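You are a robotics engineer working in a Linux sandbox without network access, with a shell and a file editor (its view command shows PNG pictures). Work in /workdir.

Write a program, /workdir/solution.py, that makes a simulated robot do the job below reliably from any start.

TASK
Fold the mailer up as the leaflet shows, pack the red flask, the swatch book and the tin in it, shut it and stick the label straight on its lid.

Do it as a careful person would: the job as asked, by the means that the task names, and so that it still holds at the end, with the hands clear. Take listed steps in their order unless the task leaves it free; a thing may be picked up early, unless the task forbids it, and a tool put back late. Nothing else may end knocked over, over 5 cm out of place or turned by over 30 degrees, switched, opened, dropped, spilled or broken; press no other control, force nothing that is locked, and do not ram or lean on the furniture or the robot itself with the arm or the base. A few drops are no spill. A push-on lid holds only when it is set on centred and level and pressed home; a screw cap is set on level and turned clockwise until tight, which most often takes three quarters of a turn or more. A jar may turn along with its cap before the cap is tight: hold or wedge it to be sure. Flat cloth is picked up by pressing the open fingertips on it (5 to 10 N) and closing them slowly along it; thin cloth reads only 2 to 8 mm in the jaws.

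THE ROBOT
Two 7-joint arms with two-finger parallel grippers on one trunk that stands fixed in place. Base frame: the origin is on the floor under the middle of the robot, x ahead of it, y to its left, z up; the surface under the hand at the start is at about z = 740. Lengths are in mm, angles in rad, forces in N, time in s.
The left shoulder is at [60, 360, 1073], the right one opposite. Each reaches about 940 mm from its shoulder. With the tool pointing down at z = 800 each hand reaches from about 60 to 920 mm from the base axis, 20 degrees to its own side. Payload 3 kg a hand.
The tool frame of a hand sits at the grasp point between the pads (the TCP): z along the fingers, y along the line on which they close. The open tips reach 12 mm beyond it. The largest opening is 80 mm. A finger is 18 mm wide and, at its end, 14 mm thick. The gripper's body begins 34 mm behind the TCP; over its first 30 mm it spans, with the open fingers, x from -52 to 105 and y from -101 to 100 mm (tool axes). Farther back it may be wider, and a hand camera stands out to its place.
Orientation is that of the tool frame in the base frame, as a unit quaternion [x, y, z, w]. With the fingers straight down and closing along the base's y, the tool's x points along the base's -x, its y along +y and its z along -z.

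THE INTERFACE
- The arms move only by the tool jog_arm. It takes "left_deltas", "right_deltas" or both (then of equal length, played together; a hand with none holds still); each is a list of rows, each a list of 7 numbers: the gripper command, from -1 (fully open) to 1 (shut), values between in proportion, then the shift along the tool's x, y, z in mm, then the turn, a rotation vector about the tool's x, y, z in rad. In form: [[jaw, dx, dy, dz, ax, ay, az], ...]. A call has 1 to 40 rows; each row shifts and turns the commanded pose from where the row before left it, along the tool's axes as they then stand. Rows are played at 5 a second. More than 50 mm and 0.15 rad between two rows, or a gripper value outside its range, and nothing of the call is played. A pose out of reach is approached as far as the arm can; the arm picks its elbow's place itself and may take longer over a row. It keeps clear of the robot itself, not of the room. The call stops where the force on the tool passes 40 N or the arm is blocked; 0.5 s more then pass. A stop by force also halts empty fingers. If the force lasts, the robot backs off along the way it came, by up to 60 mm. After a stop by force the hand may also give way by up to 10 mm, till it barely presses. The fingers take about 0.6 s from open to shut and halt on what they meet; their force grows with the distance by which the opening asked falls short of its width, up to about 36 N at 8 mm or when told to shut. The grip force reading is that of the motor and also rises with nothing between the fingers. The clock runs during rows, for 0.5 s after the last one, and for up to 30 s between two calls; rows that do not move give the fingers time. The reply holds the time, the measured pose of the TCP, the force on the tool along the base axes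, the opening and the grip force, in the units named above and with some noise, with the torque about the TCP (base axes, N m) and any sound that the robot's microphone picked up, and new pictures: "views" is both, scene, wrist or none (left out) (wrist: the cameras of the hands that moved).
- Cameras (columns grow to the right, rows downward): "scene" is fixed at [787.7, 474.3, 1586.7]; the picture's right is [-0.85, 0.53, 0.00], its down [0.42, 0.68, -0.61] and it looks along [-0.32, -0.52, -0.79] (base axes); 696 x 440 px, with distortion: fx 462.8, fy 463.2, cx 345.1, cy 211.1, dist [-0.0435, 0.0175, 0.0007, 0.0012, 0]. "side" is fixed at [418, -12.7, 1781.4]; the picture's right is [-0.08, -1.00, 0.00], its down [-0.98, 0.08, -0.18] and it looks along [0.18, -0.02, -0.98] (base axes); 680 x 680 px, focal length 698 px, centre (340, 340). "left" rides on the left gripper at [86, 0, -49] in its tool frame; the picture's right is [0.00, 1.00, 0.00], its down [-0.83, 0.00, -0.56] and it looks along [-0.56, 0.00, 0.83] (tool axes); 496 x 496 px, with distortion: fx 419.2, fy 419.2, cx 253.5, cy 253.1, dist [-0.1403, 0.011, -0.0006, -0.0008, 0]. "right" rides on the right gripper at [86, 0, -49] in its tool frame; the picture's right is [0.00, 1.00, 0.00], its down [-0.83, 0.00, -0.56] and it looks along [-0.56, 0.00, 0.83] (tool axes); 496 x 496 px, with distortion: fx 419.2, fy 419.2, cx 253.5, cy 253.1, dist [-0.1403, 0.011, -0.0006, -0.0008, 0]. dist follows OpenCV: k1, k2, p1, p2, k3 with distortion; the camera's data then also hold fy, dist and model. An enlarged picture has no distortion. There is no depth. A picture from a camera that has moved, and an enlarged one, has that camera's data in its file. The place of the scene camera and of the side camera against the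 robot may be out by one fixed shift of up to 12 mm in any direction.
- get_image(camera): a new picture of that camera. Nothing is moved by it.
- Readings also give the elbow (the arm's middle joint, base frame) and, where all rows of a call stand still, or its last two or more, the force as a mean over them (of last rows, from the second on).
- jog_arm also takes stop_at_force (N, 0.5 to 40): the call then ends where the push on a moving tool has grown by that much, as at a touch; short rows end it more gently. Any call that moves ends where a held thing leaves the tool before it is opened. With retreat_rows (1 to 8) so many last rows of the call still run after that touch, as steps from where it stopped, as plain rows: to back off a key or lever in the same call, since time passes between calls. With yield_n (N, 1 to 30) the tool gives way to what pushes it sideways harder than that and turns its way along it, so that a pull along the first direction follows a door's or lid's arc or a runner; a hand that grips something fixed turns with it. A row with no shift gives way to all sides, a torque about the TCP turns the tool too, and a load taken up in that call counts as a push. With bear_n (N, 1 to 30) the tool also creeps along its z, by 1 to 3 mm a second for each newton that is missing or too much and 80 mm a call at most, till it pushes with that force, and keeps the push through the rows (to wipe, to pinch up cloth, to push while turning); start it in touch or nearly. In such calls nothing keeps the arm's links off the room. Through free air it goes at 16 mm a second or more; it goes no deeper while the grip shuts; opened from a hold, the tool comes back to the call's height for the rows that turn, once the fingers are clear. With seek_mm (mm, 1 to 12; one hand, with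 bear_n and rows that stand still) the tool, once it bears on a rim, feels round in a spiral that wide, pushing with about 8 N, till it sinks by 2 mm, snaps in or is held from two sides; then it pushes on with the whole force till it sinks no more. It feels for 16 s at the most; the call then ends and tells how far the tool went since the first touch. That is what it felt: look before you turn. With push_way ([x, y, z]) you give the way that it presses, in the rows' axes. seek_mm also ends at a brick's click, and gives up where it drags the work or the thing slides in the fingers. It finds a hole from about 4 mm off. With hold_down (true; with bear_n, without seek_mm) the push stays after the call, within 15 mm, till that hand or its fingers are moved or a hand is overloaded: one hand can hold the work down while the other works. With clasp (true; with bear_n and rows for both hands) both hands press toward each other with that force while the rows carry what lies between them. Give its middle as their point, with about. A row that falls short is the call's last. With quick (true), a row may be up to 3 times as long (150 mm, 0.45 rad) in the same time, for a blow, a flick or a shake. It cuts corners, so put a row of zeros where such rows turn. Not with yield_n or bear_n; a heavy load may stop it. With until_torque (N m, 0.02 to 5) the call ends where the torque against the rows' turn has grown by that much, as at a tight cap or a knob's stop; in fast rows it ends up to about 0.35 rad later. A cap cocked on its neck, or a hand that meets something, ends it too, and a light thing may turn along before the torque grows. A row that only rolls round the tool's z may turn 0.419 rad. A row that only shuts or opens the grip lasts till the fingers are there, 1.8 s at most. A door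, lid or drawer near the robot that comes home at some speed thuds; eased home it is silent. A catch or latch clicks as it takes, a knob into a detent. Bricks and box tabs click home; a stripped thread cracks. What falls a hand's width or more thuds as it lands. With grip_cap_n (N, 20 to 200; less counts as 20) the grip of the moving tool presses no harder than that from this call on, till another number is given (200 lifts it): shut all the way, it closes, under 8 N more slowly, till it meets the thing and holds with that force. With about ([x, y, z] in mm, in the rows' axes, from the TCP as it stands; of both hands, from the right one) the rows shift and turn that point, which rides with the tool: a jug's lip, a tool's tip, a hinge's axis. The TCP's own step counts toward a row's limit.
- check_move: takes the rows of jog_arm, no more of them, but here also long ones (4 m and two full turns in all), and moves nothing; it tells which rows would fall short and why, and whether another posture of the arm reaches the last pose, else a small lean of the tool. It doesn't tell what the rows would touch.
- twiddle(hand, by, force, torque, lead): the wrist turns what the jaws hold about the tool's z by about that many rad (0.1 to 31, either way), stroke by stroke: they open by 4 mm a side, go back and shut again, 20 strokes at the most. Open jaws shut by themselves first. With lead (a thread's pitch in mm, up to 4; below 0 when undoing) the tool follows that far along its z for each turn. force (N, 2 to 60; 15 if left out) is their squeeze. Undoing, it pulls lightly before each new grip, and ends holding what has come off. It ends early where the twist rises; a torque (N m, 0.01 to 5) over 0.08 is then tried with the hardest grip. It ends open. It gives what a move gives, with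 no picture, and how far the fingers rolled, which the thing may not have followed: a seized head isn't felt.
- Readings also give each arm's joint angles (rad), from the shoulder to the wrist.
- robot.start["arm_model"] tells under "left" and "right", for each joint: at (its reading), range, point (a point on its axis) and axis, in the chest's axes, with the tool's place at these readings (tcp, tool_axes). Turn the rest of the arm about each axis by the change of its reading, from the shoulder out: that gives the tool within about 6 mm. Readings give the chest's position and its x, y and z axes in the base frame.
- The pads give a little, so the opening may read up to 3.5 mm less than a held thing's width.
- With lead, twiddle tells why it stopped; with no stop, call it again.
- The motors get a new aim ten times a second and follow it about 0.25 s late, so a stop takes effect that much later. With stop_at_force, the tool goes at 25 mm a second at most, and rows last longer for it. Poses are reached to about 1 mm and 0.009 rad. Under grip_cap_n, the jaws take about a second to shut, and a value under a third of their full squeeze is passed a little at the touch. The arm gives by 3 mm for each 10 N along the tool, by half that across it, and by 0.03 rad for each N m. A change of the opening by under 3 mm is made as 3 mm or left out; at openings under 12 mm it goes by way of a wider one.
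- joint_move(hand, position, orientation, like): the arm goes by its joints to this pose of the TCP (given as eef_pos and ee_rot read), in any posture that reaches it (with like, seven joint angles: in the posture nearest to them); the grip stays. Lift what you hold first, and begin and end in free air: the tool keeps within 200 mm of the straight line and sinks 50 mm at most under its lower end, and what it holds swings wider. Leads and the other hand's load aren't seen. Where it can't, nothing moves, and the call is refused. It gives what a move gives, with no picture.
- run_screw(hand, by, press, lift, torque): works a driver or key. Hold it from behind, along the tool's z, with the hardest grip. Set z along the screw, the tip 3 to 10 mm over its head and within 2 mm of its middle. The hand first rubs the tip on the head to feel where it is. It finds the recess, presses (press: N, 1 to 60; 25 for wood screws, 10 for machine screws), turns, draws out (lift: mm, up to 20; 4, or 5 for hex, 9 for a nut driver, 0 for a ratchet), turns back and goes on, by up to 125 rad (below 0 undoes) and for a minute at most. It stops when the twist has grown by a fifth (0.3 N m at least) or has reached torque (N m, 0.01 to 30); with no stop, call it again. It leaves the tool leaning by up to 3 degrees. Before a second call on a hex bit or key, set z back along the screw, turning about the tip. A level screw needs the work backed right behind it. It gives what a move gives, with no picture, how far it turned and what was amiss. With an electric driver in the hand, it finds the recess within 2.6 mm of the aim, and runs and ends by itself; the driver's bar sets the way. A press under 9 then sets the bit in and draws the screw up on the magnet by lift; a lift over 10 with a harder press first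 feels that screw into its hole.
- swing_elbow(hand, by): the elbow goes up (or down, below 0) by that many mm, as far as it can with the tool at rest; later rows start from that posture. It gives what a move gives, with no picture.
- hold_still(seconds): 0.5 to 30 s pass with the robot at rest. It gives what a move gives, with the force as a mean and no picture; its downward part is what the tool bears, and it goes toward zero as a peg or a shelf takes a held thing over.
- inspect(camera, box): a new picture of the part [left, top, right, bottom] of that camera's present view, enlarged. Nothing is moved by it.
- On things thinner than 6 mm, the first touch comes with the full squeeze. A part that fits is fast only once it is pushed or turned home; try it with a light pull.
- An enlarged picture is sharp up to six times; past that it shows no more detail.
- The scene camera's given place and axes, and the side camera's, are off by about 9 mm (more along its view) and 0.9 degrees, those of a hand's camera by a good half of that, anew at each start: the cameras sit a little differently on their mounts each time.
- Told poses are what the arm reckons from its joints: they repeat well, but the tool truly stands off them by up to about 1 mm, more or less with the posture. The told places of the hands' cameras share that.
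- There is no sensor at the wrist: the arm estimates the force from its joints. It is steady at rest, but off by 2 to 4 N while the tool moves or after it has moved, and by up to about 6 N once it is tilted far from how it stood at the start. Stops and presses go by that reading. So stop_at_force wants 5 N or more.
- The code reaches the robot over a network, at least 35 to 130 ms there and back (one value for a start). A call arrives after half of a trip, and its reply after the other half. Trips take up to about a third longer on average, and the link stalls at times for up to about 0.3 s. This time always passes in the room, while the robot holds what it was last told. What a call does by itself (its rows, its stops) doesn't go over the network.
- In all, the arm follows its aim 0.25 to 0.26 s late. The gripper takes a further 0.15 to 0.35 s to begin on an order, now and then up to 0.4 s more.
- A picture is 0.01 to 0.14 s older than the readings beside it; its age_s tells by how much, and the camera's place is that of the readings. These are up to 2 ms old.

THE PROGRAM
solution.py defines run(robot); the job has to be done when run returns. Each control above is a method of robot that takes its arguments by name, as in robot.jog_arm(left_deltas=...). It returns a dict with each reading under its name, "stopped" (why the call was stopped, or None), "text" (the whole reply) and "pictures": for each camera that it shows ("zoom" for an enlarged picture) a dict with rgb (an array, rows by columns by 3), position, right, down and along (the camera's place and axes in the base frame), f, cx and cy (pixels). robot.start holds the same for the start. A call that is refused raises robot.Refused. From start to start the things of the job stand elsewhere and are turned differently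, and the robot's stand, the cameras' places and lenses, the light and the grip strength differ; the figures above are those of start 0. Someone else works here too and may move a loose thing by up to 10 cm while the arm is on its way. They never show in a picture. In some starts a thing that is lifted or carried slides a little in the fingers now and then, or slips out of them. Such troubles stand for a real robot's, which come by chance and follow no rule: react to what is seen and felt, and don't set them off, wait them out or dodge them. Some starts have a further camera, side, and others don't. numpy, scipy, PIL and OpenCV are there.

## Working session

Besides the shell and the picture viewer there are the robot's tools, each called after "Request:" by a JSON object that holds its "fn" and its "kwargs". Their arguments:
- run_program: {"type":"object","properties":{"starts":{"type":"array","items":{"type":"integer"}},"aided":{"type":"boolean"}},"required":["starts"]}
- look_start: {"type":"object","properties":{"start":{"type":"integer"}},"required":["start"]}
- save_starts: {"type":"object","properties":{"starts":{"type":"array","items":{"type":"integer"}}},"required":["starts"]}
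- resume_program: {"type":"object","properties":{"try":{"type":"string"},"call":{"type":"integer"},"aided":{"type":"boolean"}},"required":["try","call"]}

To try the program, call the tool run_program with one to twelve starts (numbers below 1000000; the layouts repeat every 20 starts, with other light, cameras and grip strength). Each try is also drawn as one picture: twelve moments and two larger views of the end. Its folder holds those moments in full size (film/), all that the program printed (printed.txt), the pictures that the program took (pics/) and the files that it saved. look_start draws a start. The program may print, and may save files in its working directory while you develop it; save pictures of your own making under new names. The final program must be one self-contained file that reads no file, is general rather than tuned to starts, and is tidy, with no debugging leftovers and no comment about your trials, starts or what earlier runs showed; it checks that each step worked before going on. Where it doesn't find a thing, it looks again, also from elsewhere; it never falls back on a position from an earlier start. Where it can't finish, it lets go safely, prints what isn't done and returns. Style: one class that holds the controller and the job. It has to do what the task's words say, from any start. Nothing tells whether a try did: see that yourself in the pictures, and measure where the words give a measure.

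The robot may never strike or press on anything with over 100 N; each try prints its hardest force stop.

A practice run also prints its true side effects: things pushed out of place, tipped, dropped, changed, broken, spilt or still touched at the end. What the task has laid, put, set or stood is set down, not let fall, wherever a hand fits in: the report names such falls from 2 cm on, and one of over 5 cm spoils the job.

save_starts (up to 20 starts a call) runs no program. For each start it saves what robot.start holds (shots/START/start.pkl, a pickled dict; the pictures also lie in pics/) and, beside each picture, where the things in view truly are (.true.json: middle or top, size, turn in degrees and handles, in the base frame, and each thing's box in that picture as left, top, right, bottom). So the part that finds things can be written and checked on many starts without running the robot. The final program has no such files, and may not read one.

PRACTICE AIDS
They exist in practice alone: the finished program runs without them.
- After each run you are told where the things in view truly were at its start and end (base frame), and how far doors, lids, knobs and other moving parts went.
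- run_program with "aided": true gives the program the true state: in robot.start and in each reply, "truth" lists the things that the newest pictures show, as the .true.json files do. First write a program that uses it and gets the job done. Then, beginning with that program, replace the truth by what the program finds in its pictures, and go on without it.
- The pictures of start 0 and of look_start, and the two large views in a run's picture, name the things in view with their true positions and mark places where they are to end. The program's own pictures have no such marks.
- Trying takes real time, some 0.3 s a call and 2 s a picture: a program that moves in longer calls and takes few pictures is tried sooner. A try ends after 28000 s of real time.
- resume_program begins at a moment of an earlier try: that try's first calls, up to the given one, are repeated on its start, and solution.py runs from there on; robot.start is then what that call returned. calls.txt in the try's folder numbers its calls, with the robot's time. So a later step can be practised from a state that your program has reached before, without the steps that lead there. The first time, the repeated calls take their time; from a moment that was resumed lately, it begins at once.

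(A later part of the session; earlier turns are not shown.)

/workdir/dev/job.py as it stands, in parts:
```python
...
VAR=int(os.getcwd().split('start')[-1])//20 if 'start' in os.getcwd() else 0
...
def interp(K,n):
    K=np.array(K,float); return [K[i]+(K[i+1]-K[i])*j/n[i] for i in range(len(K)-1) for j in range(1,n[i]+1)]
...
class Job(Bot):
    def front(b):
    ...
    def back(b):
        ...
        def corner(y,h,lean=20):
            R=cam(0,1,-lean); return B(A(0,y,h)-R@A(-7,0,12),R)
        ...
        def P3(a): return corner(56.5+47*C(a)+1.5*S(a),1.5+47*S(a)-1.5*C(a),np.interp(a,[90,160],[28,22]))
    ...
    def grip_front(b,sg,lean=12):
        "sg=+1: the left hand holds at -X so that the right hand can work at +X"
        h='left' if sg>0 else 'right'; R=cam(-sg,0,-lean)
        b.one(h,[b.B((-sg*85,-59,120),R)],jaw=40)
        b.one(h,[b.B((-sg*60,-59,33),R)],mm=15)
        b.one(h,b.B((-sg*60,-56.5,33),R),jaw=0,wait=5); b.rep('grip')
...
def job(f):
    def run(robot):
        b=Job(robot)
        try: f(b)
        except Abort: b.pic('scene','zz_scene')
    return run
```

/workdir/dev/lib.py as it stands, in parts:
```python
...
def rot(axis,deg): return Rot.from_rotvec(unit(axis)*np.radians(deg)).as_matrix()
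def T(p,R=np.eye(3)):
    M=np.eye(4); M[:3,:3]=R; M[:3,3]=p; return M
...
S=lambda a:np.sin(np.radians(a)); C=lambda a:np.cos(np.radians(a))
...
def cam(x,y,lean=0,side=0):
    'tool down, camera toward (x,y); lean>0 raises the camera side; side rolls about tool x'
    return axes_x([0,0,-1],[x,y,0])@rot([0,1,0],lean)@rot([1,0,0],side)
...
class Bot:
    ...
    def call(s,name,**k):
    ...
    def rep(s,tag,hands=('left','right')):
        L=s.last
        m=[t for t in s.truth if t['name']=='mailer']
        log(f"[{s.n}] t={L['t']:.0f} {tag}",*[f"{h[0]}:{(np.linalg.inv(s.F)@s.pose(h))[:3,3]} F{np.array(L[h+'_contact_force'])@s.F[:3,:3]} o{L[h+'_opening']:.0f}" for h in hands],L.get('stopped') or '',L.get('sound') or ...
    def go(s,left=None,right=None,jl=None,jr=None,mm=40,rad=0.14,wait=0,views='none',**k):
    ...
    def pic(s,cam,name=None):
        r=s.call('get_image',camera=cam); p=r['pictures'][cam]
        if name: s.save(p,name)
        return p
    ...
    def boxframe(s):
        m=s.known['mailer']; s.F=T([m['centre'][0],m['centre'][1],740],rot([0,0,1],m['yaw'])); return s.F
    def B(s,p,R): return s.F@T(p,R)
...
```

```bash
cd /workdir && cat dev/lib.py && cat dev/job.py && cat solution.py
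```

```text
import numpy as np, cv2, pickle, json, time
from scipy.spatial.transform import Rotation as Rot
np.set_printoptions(precision=1,suppress=True,linewidth=200)
A=lambda *v: np.array(v,float)
def unit(v):
    v=np.asarray(v,float); return v/np.linalg.norm(v)
def rot(axis,deg): return Rot.from_rotvec(unit(axis)*np.radians(deg)).as_matrix()
def T(p,R=np.eye(3)):
    M=np.eye(4); M[:3,:3]=R; M[:3,3]=p; return M
def axes(z,y):
    z=unit(z); y=np.asarray(y,float); y=unit(y-z*(y@z)); return np.column_stack([np.cross(y,z),y,z])
def axes_x(z,x):
    z=unit(z); x=np.asarray(x,float); x=unit(x-z*(x@z)); return np.column_stack([x,np.cross(z,x),z])
S=lambda a:np.sin(np.radians(a)); C=lambda a:np.cos(np.radians(a))
DOWN=axes([0,0,-1],[0,1,0])
LOG=open('log.txt','a')
def log(*a):
    print(*a,file=LOG,flush=True)
def jawcmd(mm): return float(np.clip(1-mm/40,-1,1))
class Abort(Exception): pass
def cam(x,y,lean=0,side=0):
    'tool down, camera toward (x,y); lean>0 raises the camera side; side rolls about tool x'
    return axes_x([0,0,-1],[x,y,0])@rot([0,1,0],lean)@rot([1,0,0],side)
def exp(f):
    def run(robot):
        b=Bot(robot)
        try: f(b)
        except Abort:
            b.pic('scene','zz_scene')
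    return run
def line(a,b,mm):
    n=max(1,int(np.ceil(np.linalg.norm(a[:3,3]-b[:3,3])/mm))); rv=Rot.from_matrix(a[:3,:3].T@b[:3,:3]).as_rotvec()
    return [T(a[:3,3]+(b[:3,3]-a[:3,3])*i/n,a[:3,:3]@Rot.from_rotvec(rv*i/n).as_matrix()) for i in range(1,n+1)]
class Bot:
    strict=True; F=np.eye(4)
    def __init__(s,robot):
        s.r=robot; s.last=dict(robot.start); s.n=0
        s.cmd={h:s.pose(h) for h in('left','right')}
        s.jaw={h:(1.0 if s.last[h+'_finger_force']>10 else jawcmd(s.last[h+'_opening'])) for h in('left','right')}
        s.truth=robot.start.get('truth',[]); s.known={t['name']:t for t in s.truth}
    def pose(s,h): return T(s.last[h+'_eef_pos'],Rot.from_quat(s.last[h+'_ee_rot']).as_matrix())
    def call(s,name,**k):
        r=getattr(s.r,name)(**k); s.n+=1
        s.last.update(r)
        for l in r.get('text','').split('\n'):
            if any(w in l for w in('sound','click','thud','heard')): log('  ~',l[:150])
        if r.get('stopped'): log(f'  !! call {s.n}',r['stopped'][:200]); s.last['stopped']=None
        if r.get('truth'):
            s.truth=r['truth']; s.known.update({t['name']:t for t in s.truth})
        return r
    def angles(s):
        return ' '.join(''.join(w[0] for w in t['name'].split()[1:])+'=%.0f'%t['now'] for t in sorted(s.truth,key=lambda t:t['name']) if 'now' in t and abs(t['now'])>=1)
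    def rep(s,tag,hands=('left','right')):
        L=s.last
        m=[t for t in s.truth if t['name']=='mailer']
        log(f"[{s.n}] t={L['t']:.0f} {tag}",*[f"{h[0]}:{(np.linalg.inv(s.F)@s.pose(h))[:3,3]} F{np.array(L[h+'_contact_force'])@s.F[:3,:3]} o{L[h+'_opening']:.0f}" for h in hands],L.get('stopped') or '',L.get('sound') or '','|',s.angles(),(m[0]['centre'],m[0]['yaw'],m[0]['tilt']) if m else '')
    def go(s,left=None,right=None,jl=None,jr=None,mm=40,rad=0.14,wait=0,views='none',**k):
        "left/right: pose or list of poses (or (pose,jaw mm))"
        paths={h:(p if isinstance(p,list) else [p]) for h,p in(('left',left),('right',right)) if p is not None}
        for h,j in(('left',jl),('right',jr)):
            if j is not None:
                s.jaw[h]=jawcmd(j); paths.setdefault(h,[s.cmd[h]])
        n=max(len(p) for p in paths.values())
        rows={h:[] for h in paths}; cur={h:s.cmd[h] for h in paths}
        for i in range(n):
            tg={};m=1
            for h,p in paths.items():
                w=p[min(i,len(p)-1)]; j=s.jaw[h]
                if isinstance(w,tuple): w,j=w[0],jawcmd(w[1])
                d=w[:3,3]-cur[h][:3,3]; rv=Rot.from_matrix(cur[h][:3,:3].T@w[:3,:3]).as_rotvec()
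                tg[h]=(w,j,d,rv); m=max(m,int(np.ceil(np.linalg.norm(d)/mm-1e-6)),int(np.ceil(np.linalg.norm(rv)/rad-1e-6)))
            for h,(w,j,d,rv) in tg.items():
                R=cur[h][:3,:3]; j0=s.jaw[h]
                for q in range(m):
                    rows[h].append([float(j0+(j-j0)*(q+1)/m),*map(float,R.T@d/m),*map(float,rv/m)]); R=R@Rot.from_rotvec(rv/m).as_matrix()
                cur[h]=w; s.jaw[h]=j
        for h in rows: rows[h]+=[[s.jaw[h],0,0,0,0,0,0]]*wait
        N=len(next(iter(rows.values())))
        for i in range(0,N,40):
            r=s.call('jog_arm',**{h+'_deltas':v[i:i+40] for h,v in rows.items()},views=views if i+40>=N else 'none',**k)
            if r['stopped']: break
        for h in rows:
            e=np.linalg.norm(s.pose(h)[:3,3]-cur[h][:3,3])
            if e>10 and not r['stopped'] and 'bear_n' not in k: log('  ?? off',h,round(e,1),[l for l in r['text'].split('\n') if not l.startswith(('left_','right_','chest','t:'))])
            s.cmd[h]=s.pose(h) if (e>10 or r['stopped'] or 'bear_n' in k or 'yield_n' in k) else cur[h]
            if r['stopped'] and 'left the tool' in r['stopped']: return s.go(**{g:(cur[g],(1-s.jaw[g])*40) for g in rows},mm=3,rad=.06,wait=wait)
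            if s.strict and (e>10 and 'bear_n' not in k or r['stopped']) and 'stop_at_force' not in k: s.rep('ABORT'); raise Abort()
        return r
    def hold(s,h,n=12):
        s.one(h,s.cmd[h],wait=5,bear_n=min(n,6))
        return s.one(h,s.cmd[h],wait=3,bear_n=n,hold_down=True)
    def one(s,h,path=None,jaw=None,**k): return s.go(**{h:path,'j'+h[0]:jaw},**k)
    def pic(s,cam,name=None):
        r=s.call('get_image',camera=cam); p=r['pictures'][cam]
        if name: s.save(p,name)
        return p
    def save(s,p,name):
        cv2.imwrite(name+'.png',p['rgb'][:,:,::-1]); pickle.dump(p,open(name+'.pkl','wb'))
    def zoom(s,cam,pt,half_mm,name=None):
        c=s.r.start['pictures'].get(cam) if cam in('side','scene') and cam in s.r.start.get('pictures',{}) else s.pic(cam)
        (u,v),=project(c,[pt]); d=(np.array(pt)-c['position'])@c['along']; w=half_mm*c['f']/d
        H,W=c['rgb'].shape[:2]
        box=[int(max(0,u-w)),int(max(0,v-w)),int(min(W,u+w)),int(min(H,v+w))]
        p=s.call('inspect',camera=cam,box=box)['pictures']['zoom']
        if name: s.save(p,name)
        return p
    def boxframe(s):
        m=s.known['mailer']; s.F=T([m['centre'][0],m['centre'][1],740],rot([0,0,1],m['yaw'])); return s.F
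    def B(s,p,R): return s.F@T(p,R)
def project(c,P):
    P=np.asarray(P,float)-c['position']; z=P@c['along']; x=P@c['right']/z; y=P@c['down']/z
    if c.get('dist') is not None:
        k1,k2,p1,p2,k3=c['dist']; r2=x*x+y*y; g=1+r2*(k1+r2*(k2+r2*k3))
        x,y=x*g+2*p1*x*y+p2*(r2+2*x*x),y*g+p1*(r2+2*y*y)+2*p2*x*y
    return np.stack([c['cx']+c['f']*x,c['cy']+c.get('fy',c['f'])*y],-1)
def rectify(c,F,x0,x1,y0,y1,z,s=2):
    X,Y=np.meshgrid(np.arange(x0,x1,1/s),np.arange(y1,y0,-1/s))
    P=np.stack([X,Y,X*0+z],-1)@F[:3,:3].T+F[:3,3]; uv=project(c,P).astype('float32')
    return cv2.remap(c['rgb'],uv[...,0],uv[...,1],cv2.INTER_CUBIC)
def lookpose(target,direction,dist,right):
    "tool pose whose camera looks at target along direction"
    a=unit(direction); r=np.asarray(right,float); r=unit(r-a*(r@a)); d=np.cross(a,r)
    C=np.column_stack([r,d,a]); Ct=np.column_stack([[0,1,0],unit([-.8265,0,-.563]),unit([-.563,0,.8265])])
    R=C@Ct.T
    return T(np.asarray(target)-a*dist-R@A(86,0,-49),R)
import sys,os; sys.path.insert(0,'/workdir/dev')
from lib import *
VAR=int(os.getcwd().split('start')[-1])//20 if 'start' in os.getcwd() else 0
def chain(ang,s,L=(55,109.5,48),p=(56.5,1.5)):
    p=A(*p); a=0
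    for l,d in zip(L,ang):
        a+=d; u=A(C(a),S(a))
        if s<=l+1e-6: return p+u*s,a
        p=p+u*l; s-=l
    return p,a
def interp(K,n):
    K=np.array(K,float); return [K[i]+(K[i+1]-K[i])*j/n[i] for i in range(len(K)-1) for j in range(1,n[i]+1)]
OTHER={'left':'right','right':'left'}
class Job(Bot):
    def front(b):
        B=b.B; RL=cam(1,0); RR=cam(0,1,-20); x=28; yh=40
        L=lambda y,z:B((x,y-54,z),RL)
        P=lambda a,r:L(-56.5-r*C(a),12.7+r*S(a))
        b.go(right=B((x,yh,70),RR),left=L(-118,70),jl=80,jr=80)
        b.go(right=B((x,yh,23),RR),left=L(-118,18),mm=15)
        b.go(right=B((x,yh,9.8),RR),left=P(0,59),mm=2,wait=2); b.rep('hold')
        b.go(left=P(0,53.5),mm=1.5,wait=1)
        b.go(left=[P(a,53.5-a/40) for a in np.arange(2.5,53,2.5)],wait=5); b.rep('50',['left'])
        b.go(left=[P(a,53.5) for a in range(48,24,-4)]+[P(20,57),P(16,62)],wait=1); b.rep('off',['left'])
        b.go(left=[L(-114,12.7+8),L(-108,12.7+8)]+[P(a,np.interp(a,[12,45,90],[51,46,41])) for a in range(15,91,5)],wait=2); b.rep('90',['left'])
        b.go(left=[P(a,41) for a in range(95,141,5)],wait=2); b.rep('140')
        b.call('hold_still',seconds=8)
        b.go(left=[P(a,41) for a in range(130,79,-10)]+[L(-100,54),L(-110,90)],wait=2); b.rep('off',['left'])
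        b.go(right=B((x,yh,40),RR),mm=10)
    def back(b):
        B=b.B; F=b.F; R1=cam(1,0); RH=cam(0,-1,-18); yh=-28
        def edge(ang,pre,sag):
            p,a=chain(ang,212.5); return B((0,p[0]+1.5*S(a)+14-pre,p[1]-0.8-sag+12),R1)
        def corner(y,h,lean=20):
            R=cam(0,1,-lean); return B(A(0,y,h)-R@A(-7,0,12),R)
        def polar(r,a,u=18): return corner(56.5+r*C(a)-u*S(20),1.5+r*S(a)-u*C(20))
        def P3(a): return corner(56.5+47*C(a)+1.5*S(a),1.5+47*S(a)-1.5*C(a),np.interp(a,[90,160],[28,22]))
        b.go(right=[B((28,100,90),cam(0,1)),B((0,290,70),R1)],left=B((0,-110,110),cam(1,-1)),jr=0)
        b.go(left=[B((0,yh+10,100),RH),B((0,yh,50),RH)])
        b.go(left=B((0,yh,23),RH),right=B((0,290,18),R1),mm=10)
        b.go(left=B((0,yh,9.5),RH),right=[B((0,288,12.7),R1)],mm=2,wait=2); b.rep('hold')
        b.go(right=edge((0,0,0),1.2,0),mm=1.5,wait=1)
        P1=[edge(k[:3],k[3],k[4]) for k in interp([(0,0,0,1.2,0),(4,4,1.4,1.5,0),(7,8,3,2,0),(7,38,5,1.5,0),(3,16,2,1.5,0)],[6,3,8,4])]
        b.go(right=P1[:17],wait=2); b.rep(f'P1',['right'])
        b.go(right=P1[17:]+[B((0,295,55),R1)],wait=2); b.rep(f'P1 off',['right'])
        P15=[polar(222,6),polar(214,6)]+[polar(np.interp(a,[6,25,60,90,105],[210,209,206,200,198]),a) for a in (8,10,13,16,20,25,30,36,42,48,54,60,66,72,78,84,90,96,102)]
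        b.go(right=[B((0,300,45),cam(0,1,-20))]+P15,wait=2); b.rep(f'P15',['right'])
        b.go(right=[polar(198,a) for a in range(96,40,-8)]+[corner(240,110),corner(240,30,28)]); b.rep(f'P15 off',['right'])
        b.go(right=[corner(y,h,28) for y,h in((190,12),(136,10),(115,27),(88,41),(68,46))],mm=15); b.rep('P2',['right'])
        b.go(right=[P3(a) for a in range(85,146,5)],wait=2); b.rep('P3')
        b.call('hold_still',seconds=8); b.pic('scene','a2')
        b.go(right=[P3(x) for x in range(140,79,-10)]+[corner(150,46,28),corner(220,60,28)],wait=3); b.rep('off')
        b.go(left=B((0,yh,30),RH),mm=10)
        b.go(left=[B((0,yh+10,90),RH),B((0,-60,120),RH)],right=corner(260,200,0)); b.rep('clear')
    def grip_front(b,sg,lean=12):
        "sg=+1: the left hand holds at -X so that the right hand can work at +X"
        h='left' if sg>0 else 'right'; R=cam(-sg,0,-lean)
        b.one(h,[b.B((-sg*85,-59,120),R)],jaw=40)
        b.one(h,[b.B((-sg*60,-59,33),R)],mm=15)
        b.one(h,b.B((-sg*60,-56.5,33),R),jaw=0,wait=5); b.rep('grip')
    def fin(b,sg,c,w=80,fwd=0,out=0):
        "pose of the working hand (camera to the front) with the middle of its inner fingertip at c"
        R=rot([0,1,0],sg*out)@cam(0,-1,-fwd)
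        return b.B(A(sg*c[0],c[1],c[2])-R@A(0,sg*(w/2+7),12),R)
    def earpose(b,sg,t,a,gap=0,r=None,z=29,wall=90):
        r=r or np.interp(a,[0,40,70],[42,42,37])
        fwd=30*(t>0); out=np.interp(a,[10,70],[12,0])*(t>0)
        u=A(C(a),-t*S(a),0); n=A(S(a),t*C(a),0)
        ext=9*abs(C(a))+12*S(a)+fwd/3*max(0,C(a))
        c=A(90.5,t*(56.5+42*C(wall)),z)+r*u+(1.5+ext+gap)*n
        return b.fin(sg,c,80,fwd,out)
    def ear(b,sg,t,wall,peak=140,dwell=8):
        h='right' if sg>0 else 'left'; E=lambda a,**k:b.earpose(sg,t,a,wall=wall,**k)
        up=T((0,0,50)); r0=66 if t>0 else 42
        b.one(h,[up@E(0,gap=6,r=r0),E(0,gap=6,r=r0)],jaw=80,mm=30)
        b.one(h,[E(0,gap=6)]+[E(a) for a in np.linspace(0,peak,21)],mm=10,wait=2); b.rep(f'ear{t} peak')
        b.call('hold_still',seconds=dwell)
        b.one(h,[E(a) for a in np.linspace(peak,65,7)]+[E(65,gap=12),up@E(65,gap=12)],wait=1); b.rep(f'ear{t} off',[h])
    def side(b,sg,y=0):
        h='right' if sg>0 else 'left'; w=56
        CH=((55,7,53),(93,1.5))
        def edge(al,ta,pre,deep=0.8):
            p,a=chain((al,ta*.55,ta*.45),115,*CH); return b.fin(sg,(p[0]+1.5*S(a)+7-pre,y,p[1]-deep),0)
        def face(al,t1,t2,r,w,t,k=7):
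            p,a=chain((al,t1,t2),62+r,*CH); c=p+1.5*A(S(a),-C(a))+k*A(C(t),-S(t))
            return b.fin(sg,(c[0],y,c[1]),w,0,t),w
        def G(x,z,w,t):
            "outer pad corner at (x,z)"
            c=A(x,z)-(w+7)*A(C(t),-S(t)); return b.fin(sg,(c[0],y,c[1]),w,0,t),w
        b.one(h,b.fin(sg,(224,y,50),0),jaw=0); b.one(h,b.fin(sg,(224,y,6),0),mm=15); b.one(h,edge(0,0,-5),mm=2,wait=1)
        b.one(h,edge(0,0,1.3),mm=1.5,wait=1); b.rep('edge')
        b.one(h,[edge(*k) for k in interp([(0,0,1.3),(5,8,1.4),(14,20,1.5),(30,22,1.5)],[6,5,6])],wait=1); b.rep('e',[h])
        b.one(h,[edge(*k) for k in interp([(30,22,1.5),(55,22,1)],[7])],wait=5); b.rep('e',[h])
        b.one(h,[edge(*k) for k in interp([(55,22,1),(26,12,0),(18,0,-8)],[7,2])],wait=1); b.rep('off',[h])
        b.one(h,[edge(14,0,-6,18)]+[edge(*k,18) for k in interp([(14,4,1),(30,16,2),(60,18,2)],[4,6])],mm=8,wait=1); b.rep('e2',[h])
        b.one(h,[face(*k) for k in interp([(66,9,6,35,0,6),(90,8,6,35,20,22),(90,25,8,35,w,22)],[6,6])],mm=8,wait=2); b.rep('up',[h])
        b.one(h,[face(*k) for k in interp([(90,25,8,35,w,22),(90,58,8,38,w,22)],[6])],mm=8,wait=2); b.rep('t66',[h])
        for k in [(102,46,w,22),(98,36,48,20),(96,34,42,8),(96,31,34,0),(95.5,25,24,0),(95.5,22,14,0)]:
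            b.one(h,[G(*k)],mm=3,rad=.06,wait=3); b.rep(str(k),[h])
            if k[2] in(48,34): b.pic('scene','a%d'%(60-k[2]))
        b.one(h,b.fin(sg,(82.5,y,22),0),jaw=0,wait=6); b.rep('pinch')
        b.one(h,jaw=40,wait=4); b.rep('open'); b.one(h,b.fin(sg,(70,y-10,110),40)); b.pic('scene','a3'); b.rep('done')
def job(f):
    def run(robot):
        b=Job(robot)
        try: f(b)
        except Abort: b.pic('scene','zz_scene')
    return run
import sys,os; sys.path.insert(0,'/workdir/dev')
from job import *
@job
def run(b):
    b.boxframe(); sg=1; y=0; h='right'; b.jaw['left']=1
    b.go(left=T((0,0,-3))@b.cmd['left'],mm=1)
    def G(x,z,w,t):
        c=A(x,z)-(w+7)*A(C(t),-S(t)); return b.fin(sg,(c[0],y,c[1]),w,0,t),w
    for k in [(95.5,25,24,0),(95.5,22,14,0)]:
        b.one(h,[G(*k)],mm=3,rad=.06,wait=3); b.rep(str(k))
    b.one(h,b.fin(sg,(82.5,y,22),0),jaw=0,wait=6); b.rep('pinch')
    b.pic('scene','a1')
    b.one(h,jaw=40,wait=4); b.rep('open'); b.one(h,b.fin(sg,(70,y-10,110),40)); b.pic('scene','a3'); b.rep('done')
```

```bash
cd /workdir && cat dev/model.py && cat dev/arm.py && cat dev/L && cat dev/mont.py
```

```text
import sys; sys.path.insert(0,'/workdir/dev')
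import numpy as np, cv2
from scipy.spatial.transform import Rotation as Rot
def rect(x0,x1,y0,y1): return [(x0,y0),(x1,y0),(x1,y1),(x0,y1)]
# name: parent, hinge point, outward direction, outline
PAN={'floor':(None,None,None,rect(-93,93,-56.5,56.5)),
 'front':('floor',(0,-56.5),(0,-1),rect(-90.5,90.5,-111.5,-56.5)),
 'back':('floor',(0,56.5),(0,1),rect(-90.5,90.5,56.5,111.5)),
 'lid':('back',(0,111.5),(0,1),rect(-82.5,82.5,111.5,221)),
 'tuck':('lid',(0,221),(0,1),[(-77.5,221),(77.5,221),(77.5,251),(72.2,263.7),(59.5,269),(-59.5,269),(-72.2,263.7),(-77.5,251)])}
for s,n in((1,'R'),(-1,'L')):
    m=lambda P,t=1:[(s*x,t*y) for x,y in P]
    ear=[(90.5,59),(143,59),(143,93),(118,108),(90.5,110)]
    PAN['wing'+n]=('lid',(s*82.5,0),(s,0),m([(82.5,114),(95,118),(108,127),(120,146),(128,163),(128,199),(82.5,214)]))
    PAN['fear'+n]=('front',(s*90.5,0),(s,0),m(ear,-1)); PAN['bear'+n]=('back',(s*90.5,0),(s,0),m(ear))
    PAN['outer'+n]=('floor',(s*93,0),(s,0),m(rect(93,148,-58,58)))
    PAN['top'+n]=('outer'+n,(s*148,0),(s,0),m(rect(148,155,-55,55)))
    PAN['inner'+n]=('top'+n,(s*155,0),(s,0),m([(155,-54),(208,-50.5),(208,50.5),(155,54)]))
def frames(ang):
    G={}
    for n,(p,h,d,_) in PAN.items():
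        if p is None: G[n]=np.eye(4); continue
        M=np.eye(4); M[:3,:3]=Rot.from_rotvec(np.radians(ang.get(n,0))*np.array([d[1],-d[0],0.])).as_matrix(); c=np.array([*h,1.5]); M[:3,3]=c-M[:3,:3]@c
        G[n]=G[p]@M
    return G
def _cloud(P,st=3):
    P=np.array(P,float); lo,hi=P.min(0),P.max(0)
    g=np.array([(x,y) for x in np.arange(lo[0],hi[0],st) for y in np.arange(lo[1],hi[1],st) if cv2.pointPolygonTest(P.astype('float32'),(float(x),float(y)),False)>=0])
    e=np.vstack([np.linspace(a,b,int(np.linalg.norm(a-b)/1.5)+2) for a,b in zip(P,np.roll(P,-1,0))])
    g=np.vstack([g,e]); return np.c_[g,np.full(len(g),1.5)]
CL={n:_cloud(v[3]) for n,v in PAN.items()}
def clouds(ang):
    G=frames(ang); return {n:CL[n]@G[n][:3,:3].T+G[n][:3,3] for n in PAN}
def sbox(P,lo,hi):
    d=np.maximum(np.array(lo)-P,P-np.array(hi)); return np.linalg.norm(np.maximum(d,0),axis=1)+np.minimum(d.max(1),0)
BOX={'palm':((-20,-101,-100),(20,101,-35)),'neck':((-30,-60,-100),(30,60,-65)),'small':((-52,-16,-82),(-30,16,-47)),'cam':((72,-13,-82),(105,13,-50)),'mount':((30,-6,-98),(80,6,-70)),'flange':((-42,-42,-260),(42,42,-100)),'bump':((-22,-88,-140),(22,88,-105))}
def hand(P,w):
    out={n:sbox(P,*b) for n,b in BOX.items()}
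    for s,n in((1,'f+'),(-1,'f-')):
        y=s*P[:,1]-w/2; th=np.interp(P[:,2],[-24,12],[26,14])
        d=np.stack([np.abs(P[:,0])-np.interp(P[:,2],[-24,12],[10.5,9]),np.maximum(-y,y-th),np.maximum(P[:,2]-12,-34-P[:,2])],1)
        out[n]=np.linalg.norm(np.maximum(d,0),axis=1)+np.minimum(d.max(1),0)
    return out
def handpts(w):
    pts={}
    B=dict(BOX); B['f+']=((-9,w/2,-34),(9,w/2+14,12)); B['f-']=((-9,-w/2-14,-34),(9,-w/2,12))
    for n,(lo,hi) in B.items():
        g=np.stack(np.meshgrid(*[np.linspace(a,b,int((b-a)/7)+2) for a,b in zip(lo,hi)]),-1).reshape(-1,3)
        pts[n]=g[((g==lo)|(g==hi)).any(1)]
    return pts
def near(Th,w,ang,lim=8,other=None):
    "parts of a hand at Th (box frame) that come within lim of a panel face, the table or the other hand"
    Ti=np.linalg.inv(Th); out=[]
    cl={n:(P,1.5) for n,P in clouds(ang).items()}
    if other: cl.update({'O'+n:(P@other[0][:3,:3].T+other[0][:3,3],0) for n,P in handpts(other[1]).items()})
    for n,(P,t) in cl.items():
        for k,d in hand(P@Ti[:3,:3].T+Ti[:3,3],w).items():
            if d.min()-t<lim: out.append((round(d.min()-t),k,n))
    for k,P in handpts(w).items():
        z=(P@Th[:3,:3].T+Th[:3,3])[:,2].min()
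        if z<lim: out.append((round(z),k,'table'))
    return ' '.join(f'{k}/{n}:{d}' for d,k,n in sorted(out))
import sys; sys.path.insert(0,'/workdir/dev')
import pickle,numpy as np
from scipy.spatial.transform import Rotation as Rot
AM=pickle.load(open('/workdir/shots/0/start.pkl','rb'))['arm_model']; CH=np.array([0,0,1073.])
def rodr(a,t):
    K=np.array([[0,-a[2],a[1]],[a[2],0,-a[0]],[-a[1],a[0],0]]); return np.eye(3)+np.sin(t)*K+(1-np.cos(t))*K@K
class Arm:
    def __init__(s,h):
        m=AM[h]; s.h=h; s.q0=np.array(m['at']); s.P=np.array(m['point'])+CH; s.A=np.array(m['axis']); s.A/=np.linalg.norm(s.A,axis=1)[:,None]
        s.rng=np.array(m['range']); s.M=np.eye(4); s.M[:3,:3]=Rot.from_matrix(np.array(m['tool_axes']).T).as_matrix(); s.M[:3,3]=np.array(m['tcp'])+CH
        P,Ax=s.P,s.A; sg=1 if h=='right' else -1
        side=Ax[5]*sg; f=Ax[4]*sg; up=np.array([0,0,1.]); W=P[4]; top=P[6]+up*107
        s.caps=[(2,P[0],P[2],62),(3,P[3]-Ax[3]*45,P[3]+Ax[3]*45,60),(4,W-f*384,W-f*230,56),(4,W-f*220+side*30,W+side*80,50),
                (5,W,top,50),(5,top+up*5,P[6]+up*50,46),(6,P[6]+up*50,P[6]+up*20,44)]
        t=lambda *p:(s.M@np.array([*p,1.]))[:3]
        s.caps+=[(6,t(0,-72,-62),t(0,72,-62),31),(6,t(88,0,-49),t(30,0,-90),18),(6,t(0,0,-125),t(0,-65*1,-125),28),(6,t(0,0,-125),t(0,65*1,-125),22),(6,t(0,0,0),t(0,0,-40),14)]
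    def chain(s,q):
        G=np.eye(4); out=[]; ax=[]; pt=[]
        for i in range(7):
            ax.append(G[:3,:3]@s.A[i]); pt.append(G[:3,:3]@s.P[i]+G[:3,3])
            E=np.eye(4); E[:3,:3]=rodr(s.A[i],q[i]-s.q0[i]); E[:3,3]=s.P[i]-E[:3,:3]@s.P[i]; G=G@E; out.append(G)
        return out,np.array(ax),np.array(pt)
    def fk(s,q): return s.chain(q)[0][-1]@s.M
    def step(s,q,Tg,n=6,pull=0.0):
        for _ in range(n):
            G,ax,pt=s.chain(q); Tc=G[-1]@s.M
            e=np.r_[(Tg[:3,3]-Tc[:3,3])/1000,Rot.from_matrix(Tg[:3,:3]@Tc[:3,:3].T).as_rotvec()*.3]
            J=np.vstack([np.cross(ax,Tc[:3,3]-pt).T/1000,ax.T*.3]); w=np.ones(7)
            for _ in range(3):
                Jw=J*w; Ji=Jw.T@np.linalg.inv(Jw@Jw.T+1e-5*np.eye(6)); d=w*(Ji@e)
                if pull: d+=w*((np.eye(7)-Ji@Jw)@(pull*(s.q0-q)*[1,1,1,1,1,1,0]))
                bad=((q+d<s.rng[:,0])|(q+d>s.rng[:,1]))&(w>0)
                if not bad.any(): break
                w[bad]=0
            d*=min(1,.3/np.abs(d).max()) if np.abs(d).max()>0 else 1
            q=np.clip(q+d,s.rng[:,0],s.rng[:,1])
        return q
    def go(s,q,Tg,pull=0.02):
        T0=s.fk(q); rv=Rot.from_matrix(T0[:3,:3].T@Tg[:3,:3]).as_rotvec(); d=Tg[:3,3]-T0[:3,3]
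        n=int(max(np.linalg.norm(d)/50,np.linalg.norm(rv)/.2))+1
        for i in range(1,n+1):
            Ti=np.eye(4); Ti[:3,:3]=T0[:3,:3]@Rot.from_rotvec(rv*i/n).as_matrix(); Ti[:3,3]=T0[:3,3]+d*i/n; q=s.step(q,Ti,2,pull)
        q=s.step(q,Tg,3); Tc=s.fk(q)
        return q,np.linalg.norm(Tc[:3,3]-Tg[:3,3])+100*np.linalg.norm(Rot.from_matrix(Tg[:3,:3]@Tc[:3,:3].T).as_rotvec())
    def balls(s,q):
        G=s.chain(q)[0]; out=[]
        for k,(i,a,b,r) in enumerate(s.caps):
            for u in np.linspace(0,1,int(np.linalg.norm(a-b)/15)+2): out.append([*(G[i][:3,:3]@(a+(b-a)*u)+G[i][:3,3]),r,k])
        return np.array(out)
    def margin(s,q): m=np.minimum(q-s.rng[:,0],s.rng[:,1]-q); return round(float(m.min()),2),int(m.argmin())+1
NAMES='upper elbow fore bar wrist wrist2 flange palm cam bump cable finger'.split()
ARM={h:Arm(h) for h in('left','right')}
def gap(ql,qr):
    a=ARM['left'].balls(ql); b=ARM['right'].balls(qr)
    D=np.linalg.norm(a[:,None,:3]-b[None,:,:3],axis=2)-a[:,None,3]-b[None,:,3]; i,j=np.unravel_index(D.argmin(),D.shape)
    return round(float(D.min())),NAMES[int(a[i,4])],NAMES[int(b[j,4])]
def low(h,q):
    a=ARM[h].balls(q); a=a[a[:,4]<7]; return round(float((a[:,2]-a[:,3]).min()-740))
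def solve(h,Tg,via=None):
    a=ARM[h]; q=a.q0
    for v in (via or []): q,_=a.go(q,v)
    return a.go(q,Tg)
#!/bin/bash
d=$(ls -d /workdir/runs/* | tail -1); echo $d; cat $d/log.txt | cut -c1-${1:-400}; grep -A30 Traceback $d/printed.txt | tail -8
import sys,cv2,numpy as np,glob,os
# usage: mont.py cols size pattern...
cols=int(sys.argv[1]); sz=int(sys.argv[2]); fs=[]
last=sorted(glob.glob('/workdir/runs/*'))[-1]
for p in sys.argv[3:]: fs+=sorted(glob.glob(p if p.startswith(('/','runs','tmp')) else last+'/'+p))
ims=[]
for f in fs:
    i=cv2.imread(f); k=sz/max(i.shape[:2]); i=cv2.resize(i,None,fx=k,fy=k,interpolation=cv2.INTER_AREA if k<1 else cv2.INTER_CUBIC)
    g=min(2.2,200/np.percentile(i,97)); i=np.clip(i*g,0,255).astype('uint8')
    cv2.putText(i,os.path.basename(f)[:-4],(3,14),0,0.5,(0,255,255),1); ims.append(i)
H=max(i.shape[0] for i in ims); W=max(i.shape[1] for i in ims)
ims=[cv2.copyMakeBorder(i,0,H-i.shape[0],0,W-i.shape[1],0) for i in ims]
while len(ims)%cols: ims.append(ims[0]*0)
cv2.imwrite('/workdir/tmp/a.png',np.vstack([np.hstack(ims[i:i+cols]) for i in range(0,len(ims),cols)]))
```

View /workdir/start0/pics/000_side.png

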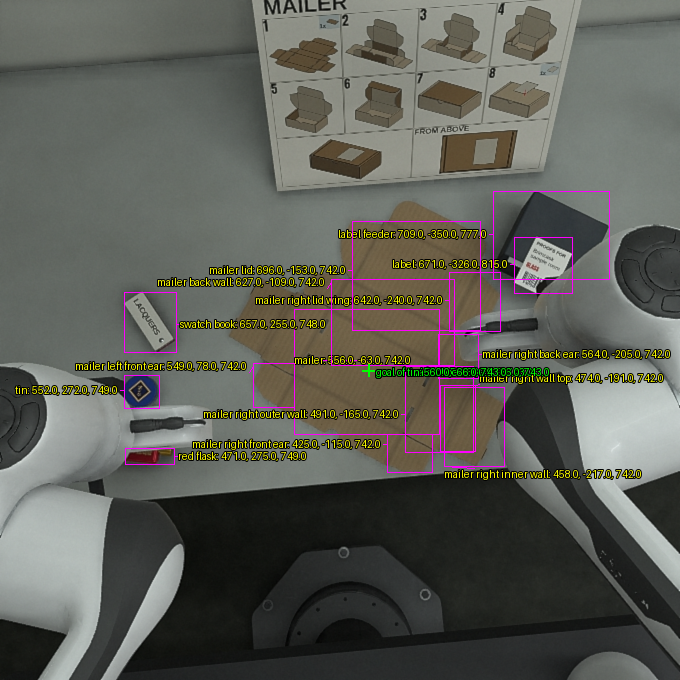

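```bash
cd /workdir && ls runs | tail -12; cat runs/024_start18/solution.py; cat runs/024_start18/log.txt | cut -c1-260; ls runs/024_start18; cat runs/032_start18/log.txt | cut -c1-260; ls tmp
```

```text
023_start38
023_start58
024_start18
025_start18
026_start18
027_start18
028_start18
029_start18
030_start18
031_start18
032_start18
033_start18
import sys,os; sys.path.insert(0,'/workdir/dev')
from job import *
@job
def run(b):
    b.boxframe(); b.front(); b.boxframe(); b.back(); b.boxframe(); b.pic('scene','a3')
    b.go(right=T((500,-400,1000),cam(-1,0)))
    b.grip_front(1)
    FB=T((540,20,740),rot([0,0,1],-90)); G=np.linalg.inv(b.F)@b.cmd['left']
    up=T((0,0,3))
    b.go(left=[up@b.cmd['left'],up@FB@G],mm=15,rad=.08); b.F=FB
    b.go(left=T((0,0,-1))@FB@G,mm=2,wait=2); b.pic('scene','a4'); b.pic('side','a5'); b.rep('B')
[3] t=8 hold l:[  28.1 -169.9   12.3] F[ 0.2 -0.5  0.6] o80 r:[28.  39.3 17.4] F[ 6.9 -1.1 18.2] o80   |  ([542.0, 18.0, 741.0], -149.0, 0)
[5] t=15 50 l:[  27.3 -144.2   52.8] F[-0.8 -7.3 -1.7] o79   | fw=46 row=1 ([546.0, 15.0, 742.0], -149.0, 0)
[6] t=18 off l:[  28.2 -169.5   29. ] F[0.9 0.5 0. ] o80   | fw=19 row=1 ([545.0, 16.0, 741.0], -149.0, 0)
[7] t=22 90 l:[  27.5 -110.7   54.9] F[ 0.5 -4.5  2. ] o79   | fw=87 row=1 ([546.0, 16.0, 741.0], -149.0, 0)
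[8] t=25 140 l:[ 27.1 -81.7  43.5] F[  3.3 -16.3  13.5] o79 r:[25.6 43.9 17.1] F[-0.8  7.5 15.6] o80   | fw=129 ([546.0, 15.0, 741.0], -150.0, 0)
[10] t=36 off l:[  28.6 -164.1   88.8] F[ 0.4  0.9 -1.8] o80   | fw=76 ([545.0, 17.0, 741.0], -149.0, 0)
[15] t=48 hold l:[  0.1 -27.7  17.1] F[ 2.5 -6.1 21.5] o80 r:[ -0.2 287.1  12.5] F[0.6 0.7 1.4] o0   | fw=76 ([544.0, 17.0, 741.0], -149.0, 0)
[17] t=55 P1 r:[ -0.2 233.4 134.5] F[0.2 6.1 2.3] o0   | bw=6 fw=76 l=39 tf=6 ([544.0, 17.0, 741.0], -149.0, 0)
[18] t=57 P1 off r:[ -0.2 293.5  54.2] F[0.5 0.3 1.1] o0   | fw=76 l=15 tf=1 ([544.0, 17.0, 741.0], -149.0, 0)
[19] t=64 P15 r:[  0.8  19.2 188.1] F[1.3 1.1 1.9] o0   | bw=72 fw=76 l=46 tf=3 ([545.0, 17.0, 741.0], -149.0, 0)
[20] t=67 P15 off r:[ -0.6 250.6  38. ] F[ 0.   1.6 -0.6] o0   | bw=31 fw=76 l=21 tf=1 ([545.0, 17.0, 741.0], -149.0, 0)
[21] t=71 P2 r:[ 0.4 79.8 53.4] F[ 0.4  4.8 -0.7] o0   | bw=81 fw=76 l=22 ([545.0, 17.0, 741.0], -149.0, 0)
[22] t=74 P3 l:[ -0.4 -27.1  17.1] F[ 1.  -4.5 20.8] o80 r:[-0.3 35.  44. ] F[ 6.1 13.9 12.2] o0   | bw=137 fw=76 lbe=-4 l=-34 rbe=-4 ([545.0, 17.0, 741.0], -149.0, 0)
[25] t=87 off l:[ -0.8 -27.3  17.2] F[ 1.5 -3.6 20.6] o80 r:[ -0.3 231.2  67.6] F[-0.4 -0.3  1.3] o0   | bw=78 fw=76 l=-11 ([545.0, 18.0, 741.0], -149.0, 0)
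[27] t=90 clear l:[  0.3 -60.3 118.8] F[-0.1  0.5 -1. ] o80 r:[ -0.1 266.3 211.5] F[ 1.6 -1.4 -0.6] o0   | bw=78 fw=76 l=-11 tf=-1 ([545.0, 18.0, 741.0], -149.0, 0)
[32] t=101 grip l:[-59.8 -56.7  32.1] F[0.2 0.3 0.3] o3 r:[253.5 335.2 259.4] F[ 0.6 -0.2 -0.6] o0   | bw=75 fw=90 l=-11 ([544.0, 18.0, 742.0], -149.0, 0)
[36] t=105 B l:[-60.3 -56.4  31.9] F[-0.8 -0.8  3.9] o3 r:[419.9 -39.7 259.4] F[ 1.1 -1.7  0.3] o0   | bw=74 fw=90 l=-11 ([540.0, 21.0, 741.0], -90.0, 0)
a2.pkl
a2.png
a3.pkl
a3.png
a4.pkl
a4.png
a5.pkl
a5.png
calls.txt
film
film.png
log.txt
pics
printed.txt
solution.py
[5] t=157 edge l:[-59.4 -55.9  31.4] F[-0.9 -0.1 10. ] o3 r:[221.5   0.3  12.4] F[ 3.7 -3.1  3.3] o0   | bw=75 fw=90 rbe=82 rfe=80 ([540.0, 71.0, 742.0], -90.0, 0)
[6] t=161 e r:[191.4   0.5  86.3] F[ 4.2  0.5 -1.8] o0   | bw=75 fw=89 rbe=82 rfe=81 riw=13 row=28 rwt=14 ([540.0, 71.0, 741.0], -90.0, 0)
[7] t=164 e r:[153.4   0.4 115.6] F[ 3.6 -0.3  1.9] o0   | bw=75 fw=90 rbe=82 rfe=87 riw=12 row=53 rwt=13 ([540.0, 71.0, 741.0], -90.0, 0)
[8] t=167 off r:[224.1   0.5  47.5] F[ 0.5 -1.5  1.1] o0   | bw=75 fw=90 rbe=82 rfe=82 riw=1 row=24 rwt=1 ([540.0, 71.0, 742.0], -90.0, 0)
[9] t=173 e2 r:[147.4   0.9 101.5] F[ 3.6 -0.2  3.3] o0   | bw=75 fw=90 rbe=82 rfe=87 riw=11 row=59 rwt=12 ([541.0, 71.0, 741.0], -90.0, 0)
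[10] t=176 up r:[115.4   0.8  89. ] F[-0.5 -0.5  5.2] o56   | bw=74 fw=90 rbe=92 rfe=90 riw=13 row=90 rwt=21 ([541.0, 71.0, 741.0], -90.0, 0)
[11] t=178 t66 r:[96.7  1.  72.4] F[2.3 0.5 0.6] o56   | bw=75 fw=90 rbe=97 rfe=90 riw=13 row=90 rwt=53 ([541.0, 71.0, 741.0], -90.0, 0)
[12] t=181 (102, 46, 56, 22) r:[80.3  0.8 67.7] F[2.6 0.2 1.3] o56   | bw=75 fw=90 l=-11 rbe=101 rfe=90 riw=13 row=90 rwt=67 ([541.0, 71.0, 741.0], -90.0, 0)
[13] t=183 (98, 36, 48, 20) r:[78.6  0.7 56.1] F[0.5 1.  3. ] o48   | bw=75 fw=90 rbe=95 rfe=89 riw=45 row=88 rwt=60 ([541.0, 71.0, 741.0], -90.0, 0)
[15] t=185 (96, 34, 42, 8) r:[76.4  0.7 49.3] F[ 0.7 -2.3  3.5] o42   | bw=75 fw=90 l=-11 rbe=94 rfe=90 riw=70 row=90 rwt=53 ([541.0, 71.0, 741.0], -90.0, 0)
  !! call 16 stopped in row 6 (right hand): the held thing left the tool; the commanded pose is now the
[16] t=187 ABORT l:[-59.2 -55.6  31.3] F[1.  0.6 0. ] o3 r:[78.5  0.5 45.4] F[ 0.4 -2.   3.1] o34   | bw=76 fw=90 l=-11 rbe=92 rfe=90 riw=92 row=90 rwt=46 ([540.0, 71.0, 742.0], -90.0, 0)
a.png
b.png
log.txt
r.py
sc0.png
sc1.png
sc2.png
sc3.png
sd0.png
sd1.png
t.py
```

```bash
cd /workdir
python - <<'E'
import re
s=open('dev/job.py').read()
s=s.replace("RR=cam(0,1,-20); x=28; yh=40","RR=cam(0,1,-30); x=28; yh=46")
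s=s.replace("b.go(right=B((x,yh,9.8),RR),left=P(0,59)","b.go(right=B((x,yh,10.3),RR),left=P(0,59)")
s=s.replace("[P(a,53.5-a/40) for a in np.arange(2.5,53,2.5)]","[P(a,53.5) for a in np.arange(2.5,53,2.5)]")
s=s.replace("def back(b):","def back(b,peak=155,dwell=12):")
s=s.replace("RH=cam(0,-1,-18); yh=-28","RH=cam(0,-1,-24); yh=-36")
s=s.replace("corner(56.5+47*C(a)+1.5*S(a),1.5+47*S(a)-1.5*C(a),np.interp(a,[90,160],[28,22]))","corner(56.5+45*C(a)+1.5*S(a),1.5+45*S(a)-1.5*C(a),np.interp(a,[90,160],[28,24]))")
s=s.replace("b.go(left=[B((0,yh+10,100),RH),B((0,yh,50),RH)])","b.go(left=[B((0,-25,100),RH),B((0,-15,50),RH),B((0,-15,30),RH)])")
s=s.replace("[P3(a) for a in range(85,146,5)],wait=2); b.rep('P3')","[P3(a) for a in np.linspace(85,peak,18)],wait=2); b.rep('P3')")
s=s.replace("b.call('hold_still',seconds=8); b.pic('scene','a2')","b.call('hold_still',seconds=dwell); b.pic('scene','a2'); b.rep('dwell')")
s=s.replace("b.go(left=[B((0,yh+10,90),RH),B((0,-60,120),RH)]","b.go(left=[B((0,-15,32),RH),B((0,-20,70),RH),B((0,-60,120),RH)]")
open('dev/job.py','w').write(s)
E
cat > solution.py <<'E'
import sys,os; sys.path.insert(0,'/workdir/dev')
from job import *
@job
def run(b):
    b.boxframe(); b.front(); b.boxframe(); b.back(peak=[155,160,152][VAR]); b.boxframe(); b.pic('scene','a3')
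    b.go(right=T((500,-400,1000),cam(-1,0)))
    b.grip_front(1)
    FB=T((540,70,740),rot([0,0,1],-90)); G=np.linalg.inv(b.F)@b.cmd['left']
    up=T((0,0,3))
    b.go(left=[up@b.cmd['left'],up@FB@G],mm=15,rad=.08); b.F=FB
    b.go(left=T((0,0,-3))@FB@G,mm=2,wait=2); b.pic('scene','a4'); b.rep('B')
E
```

```text
(no output)
```

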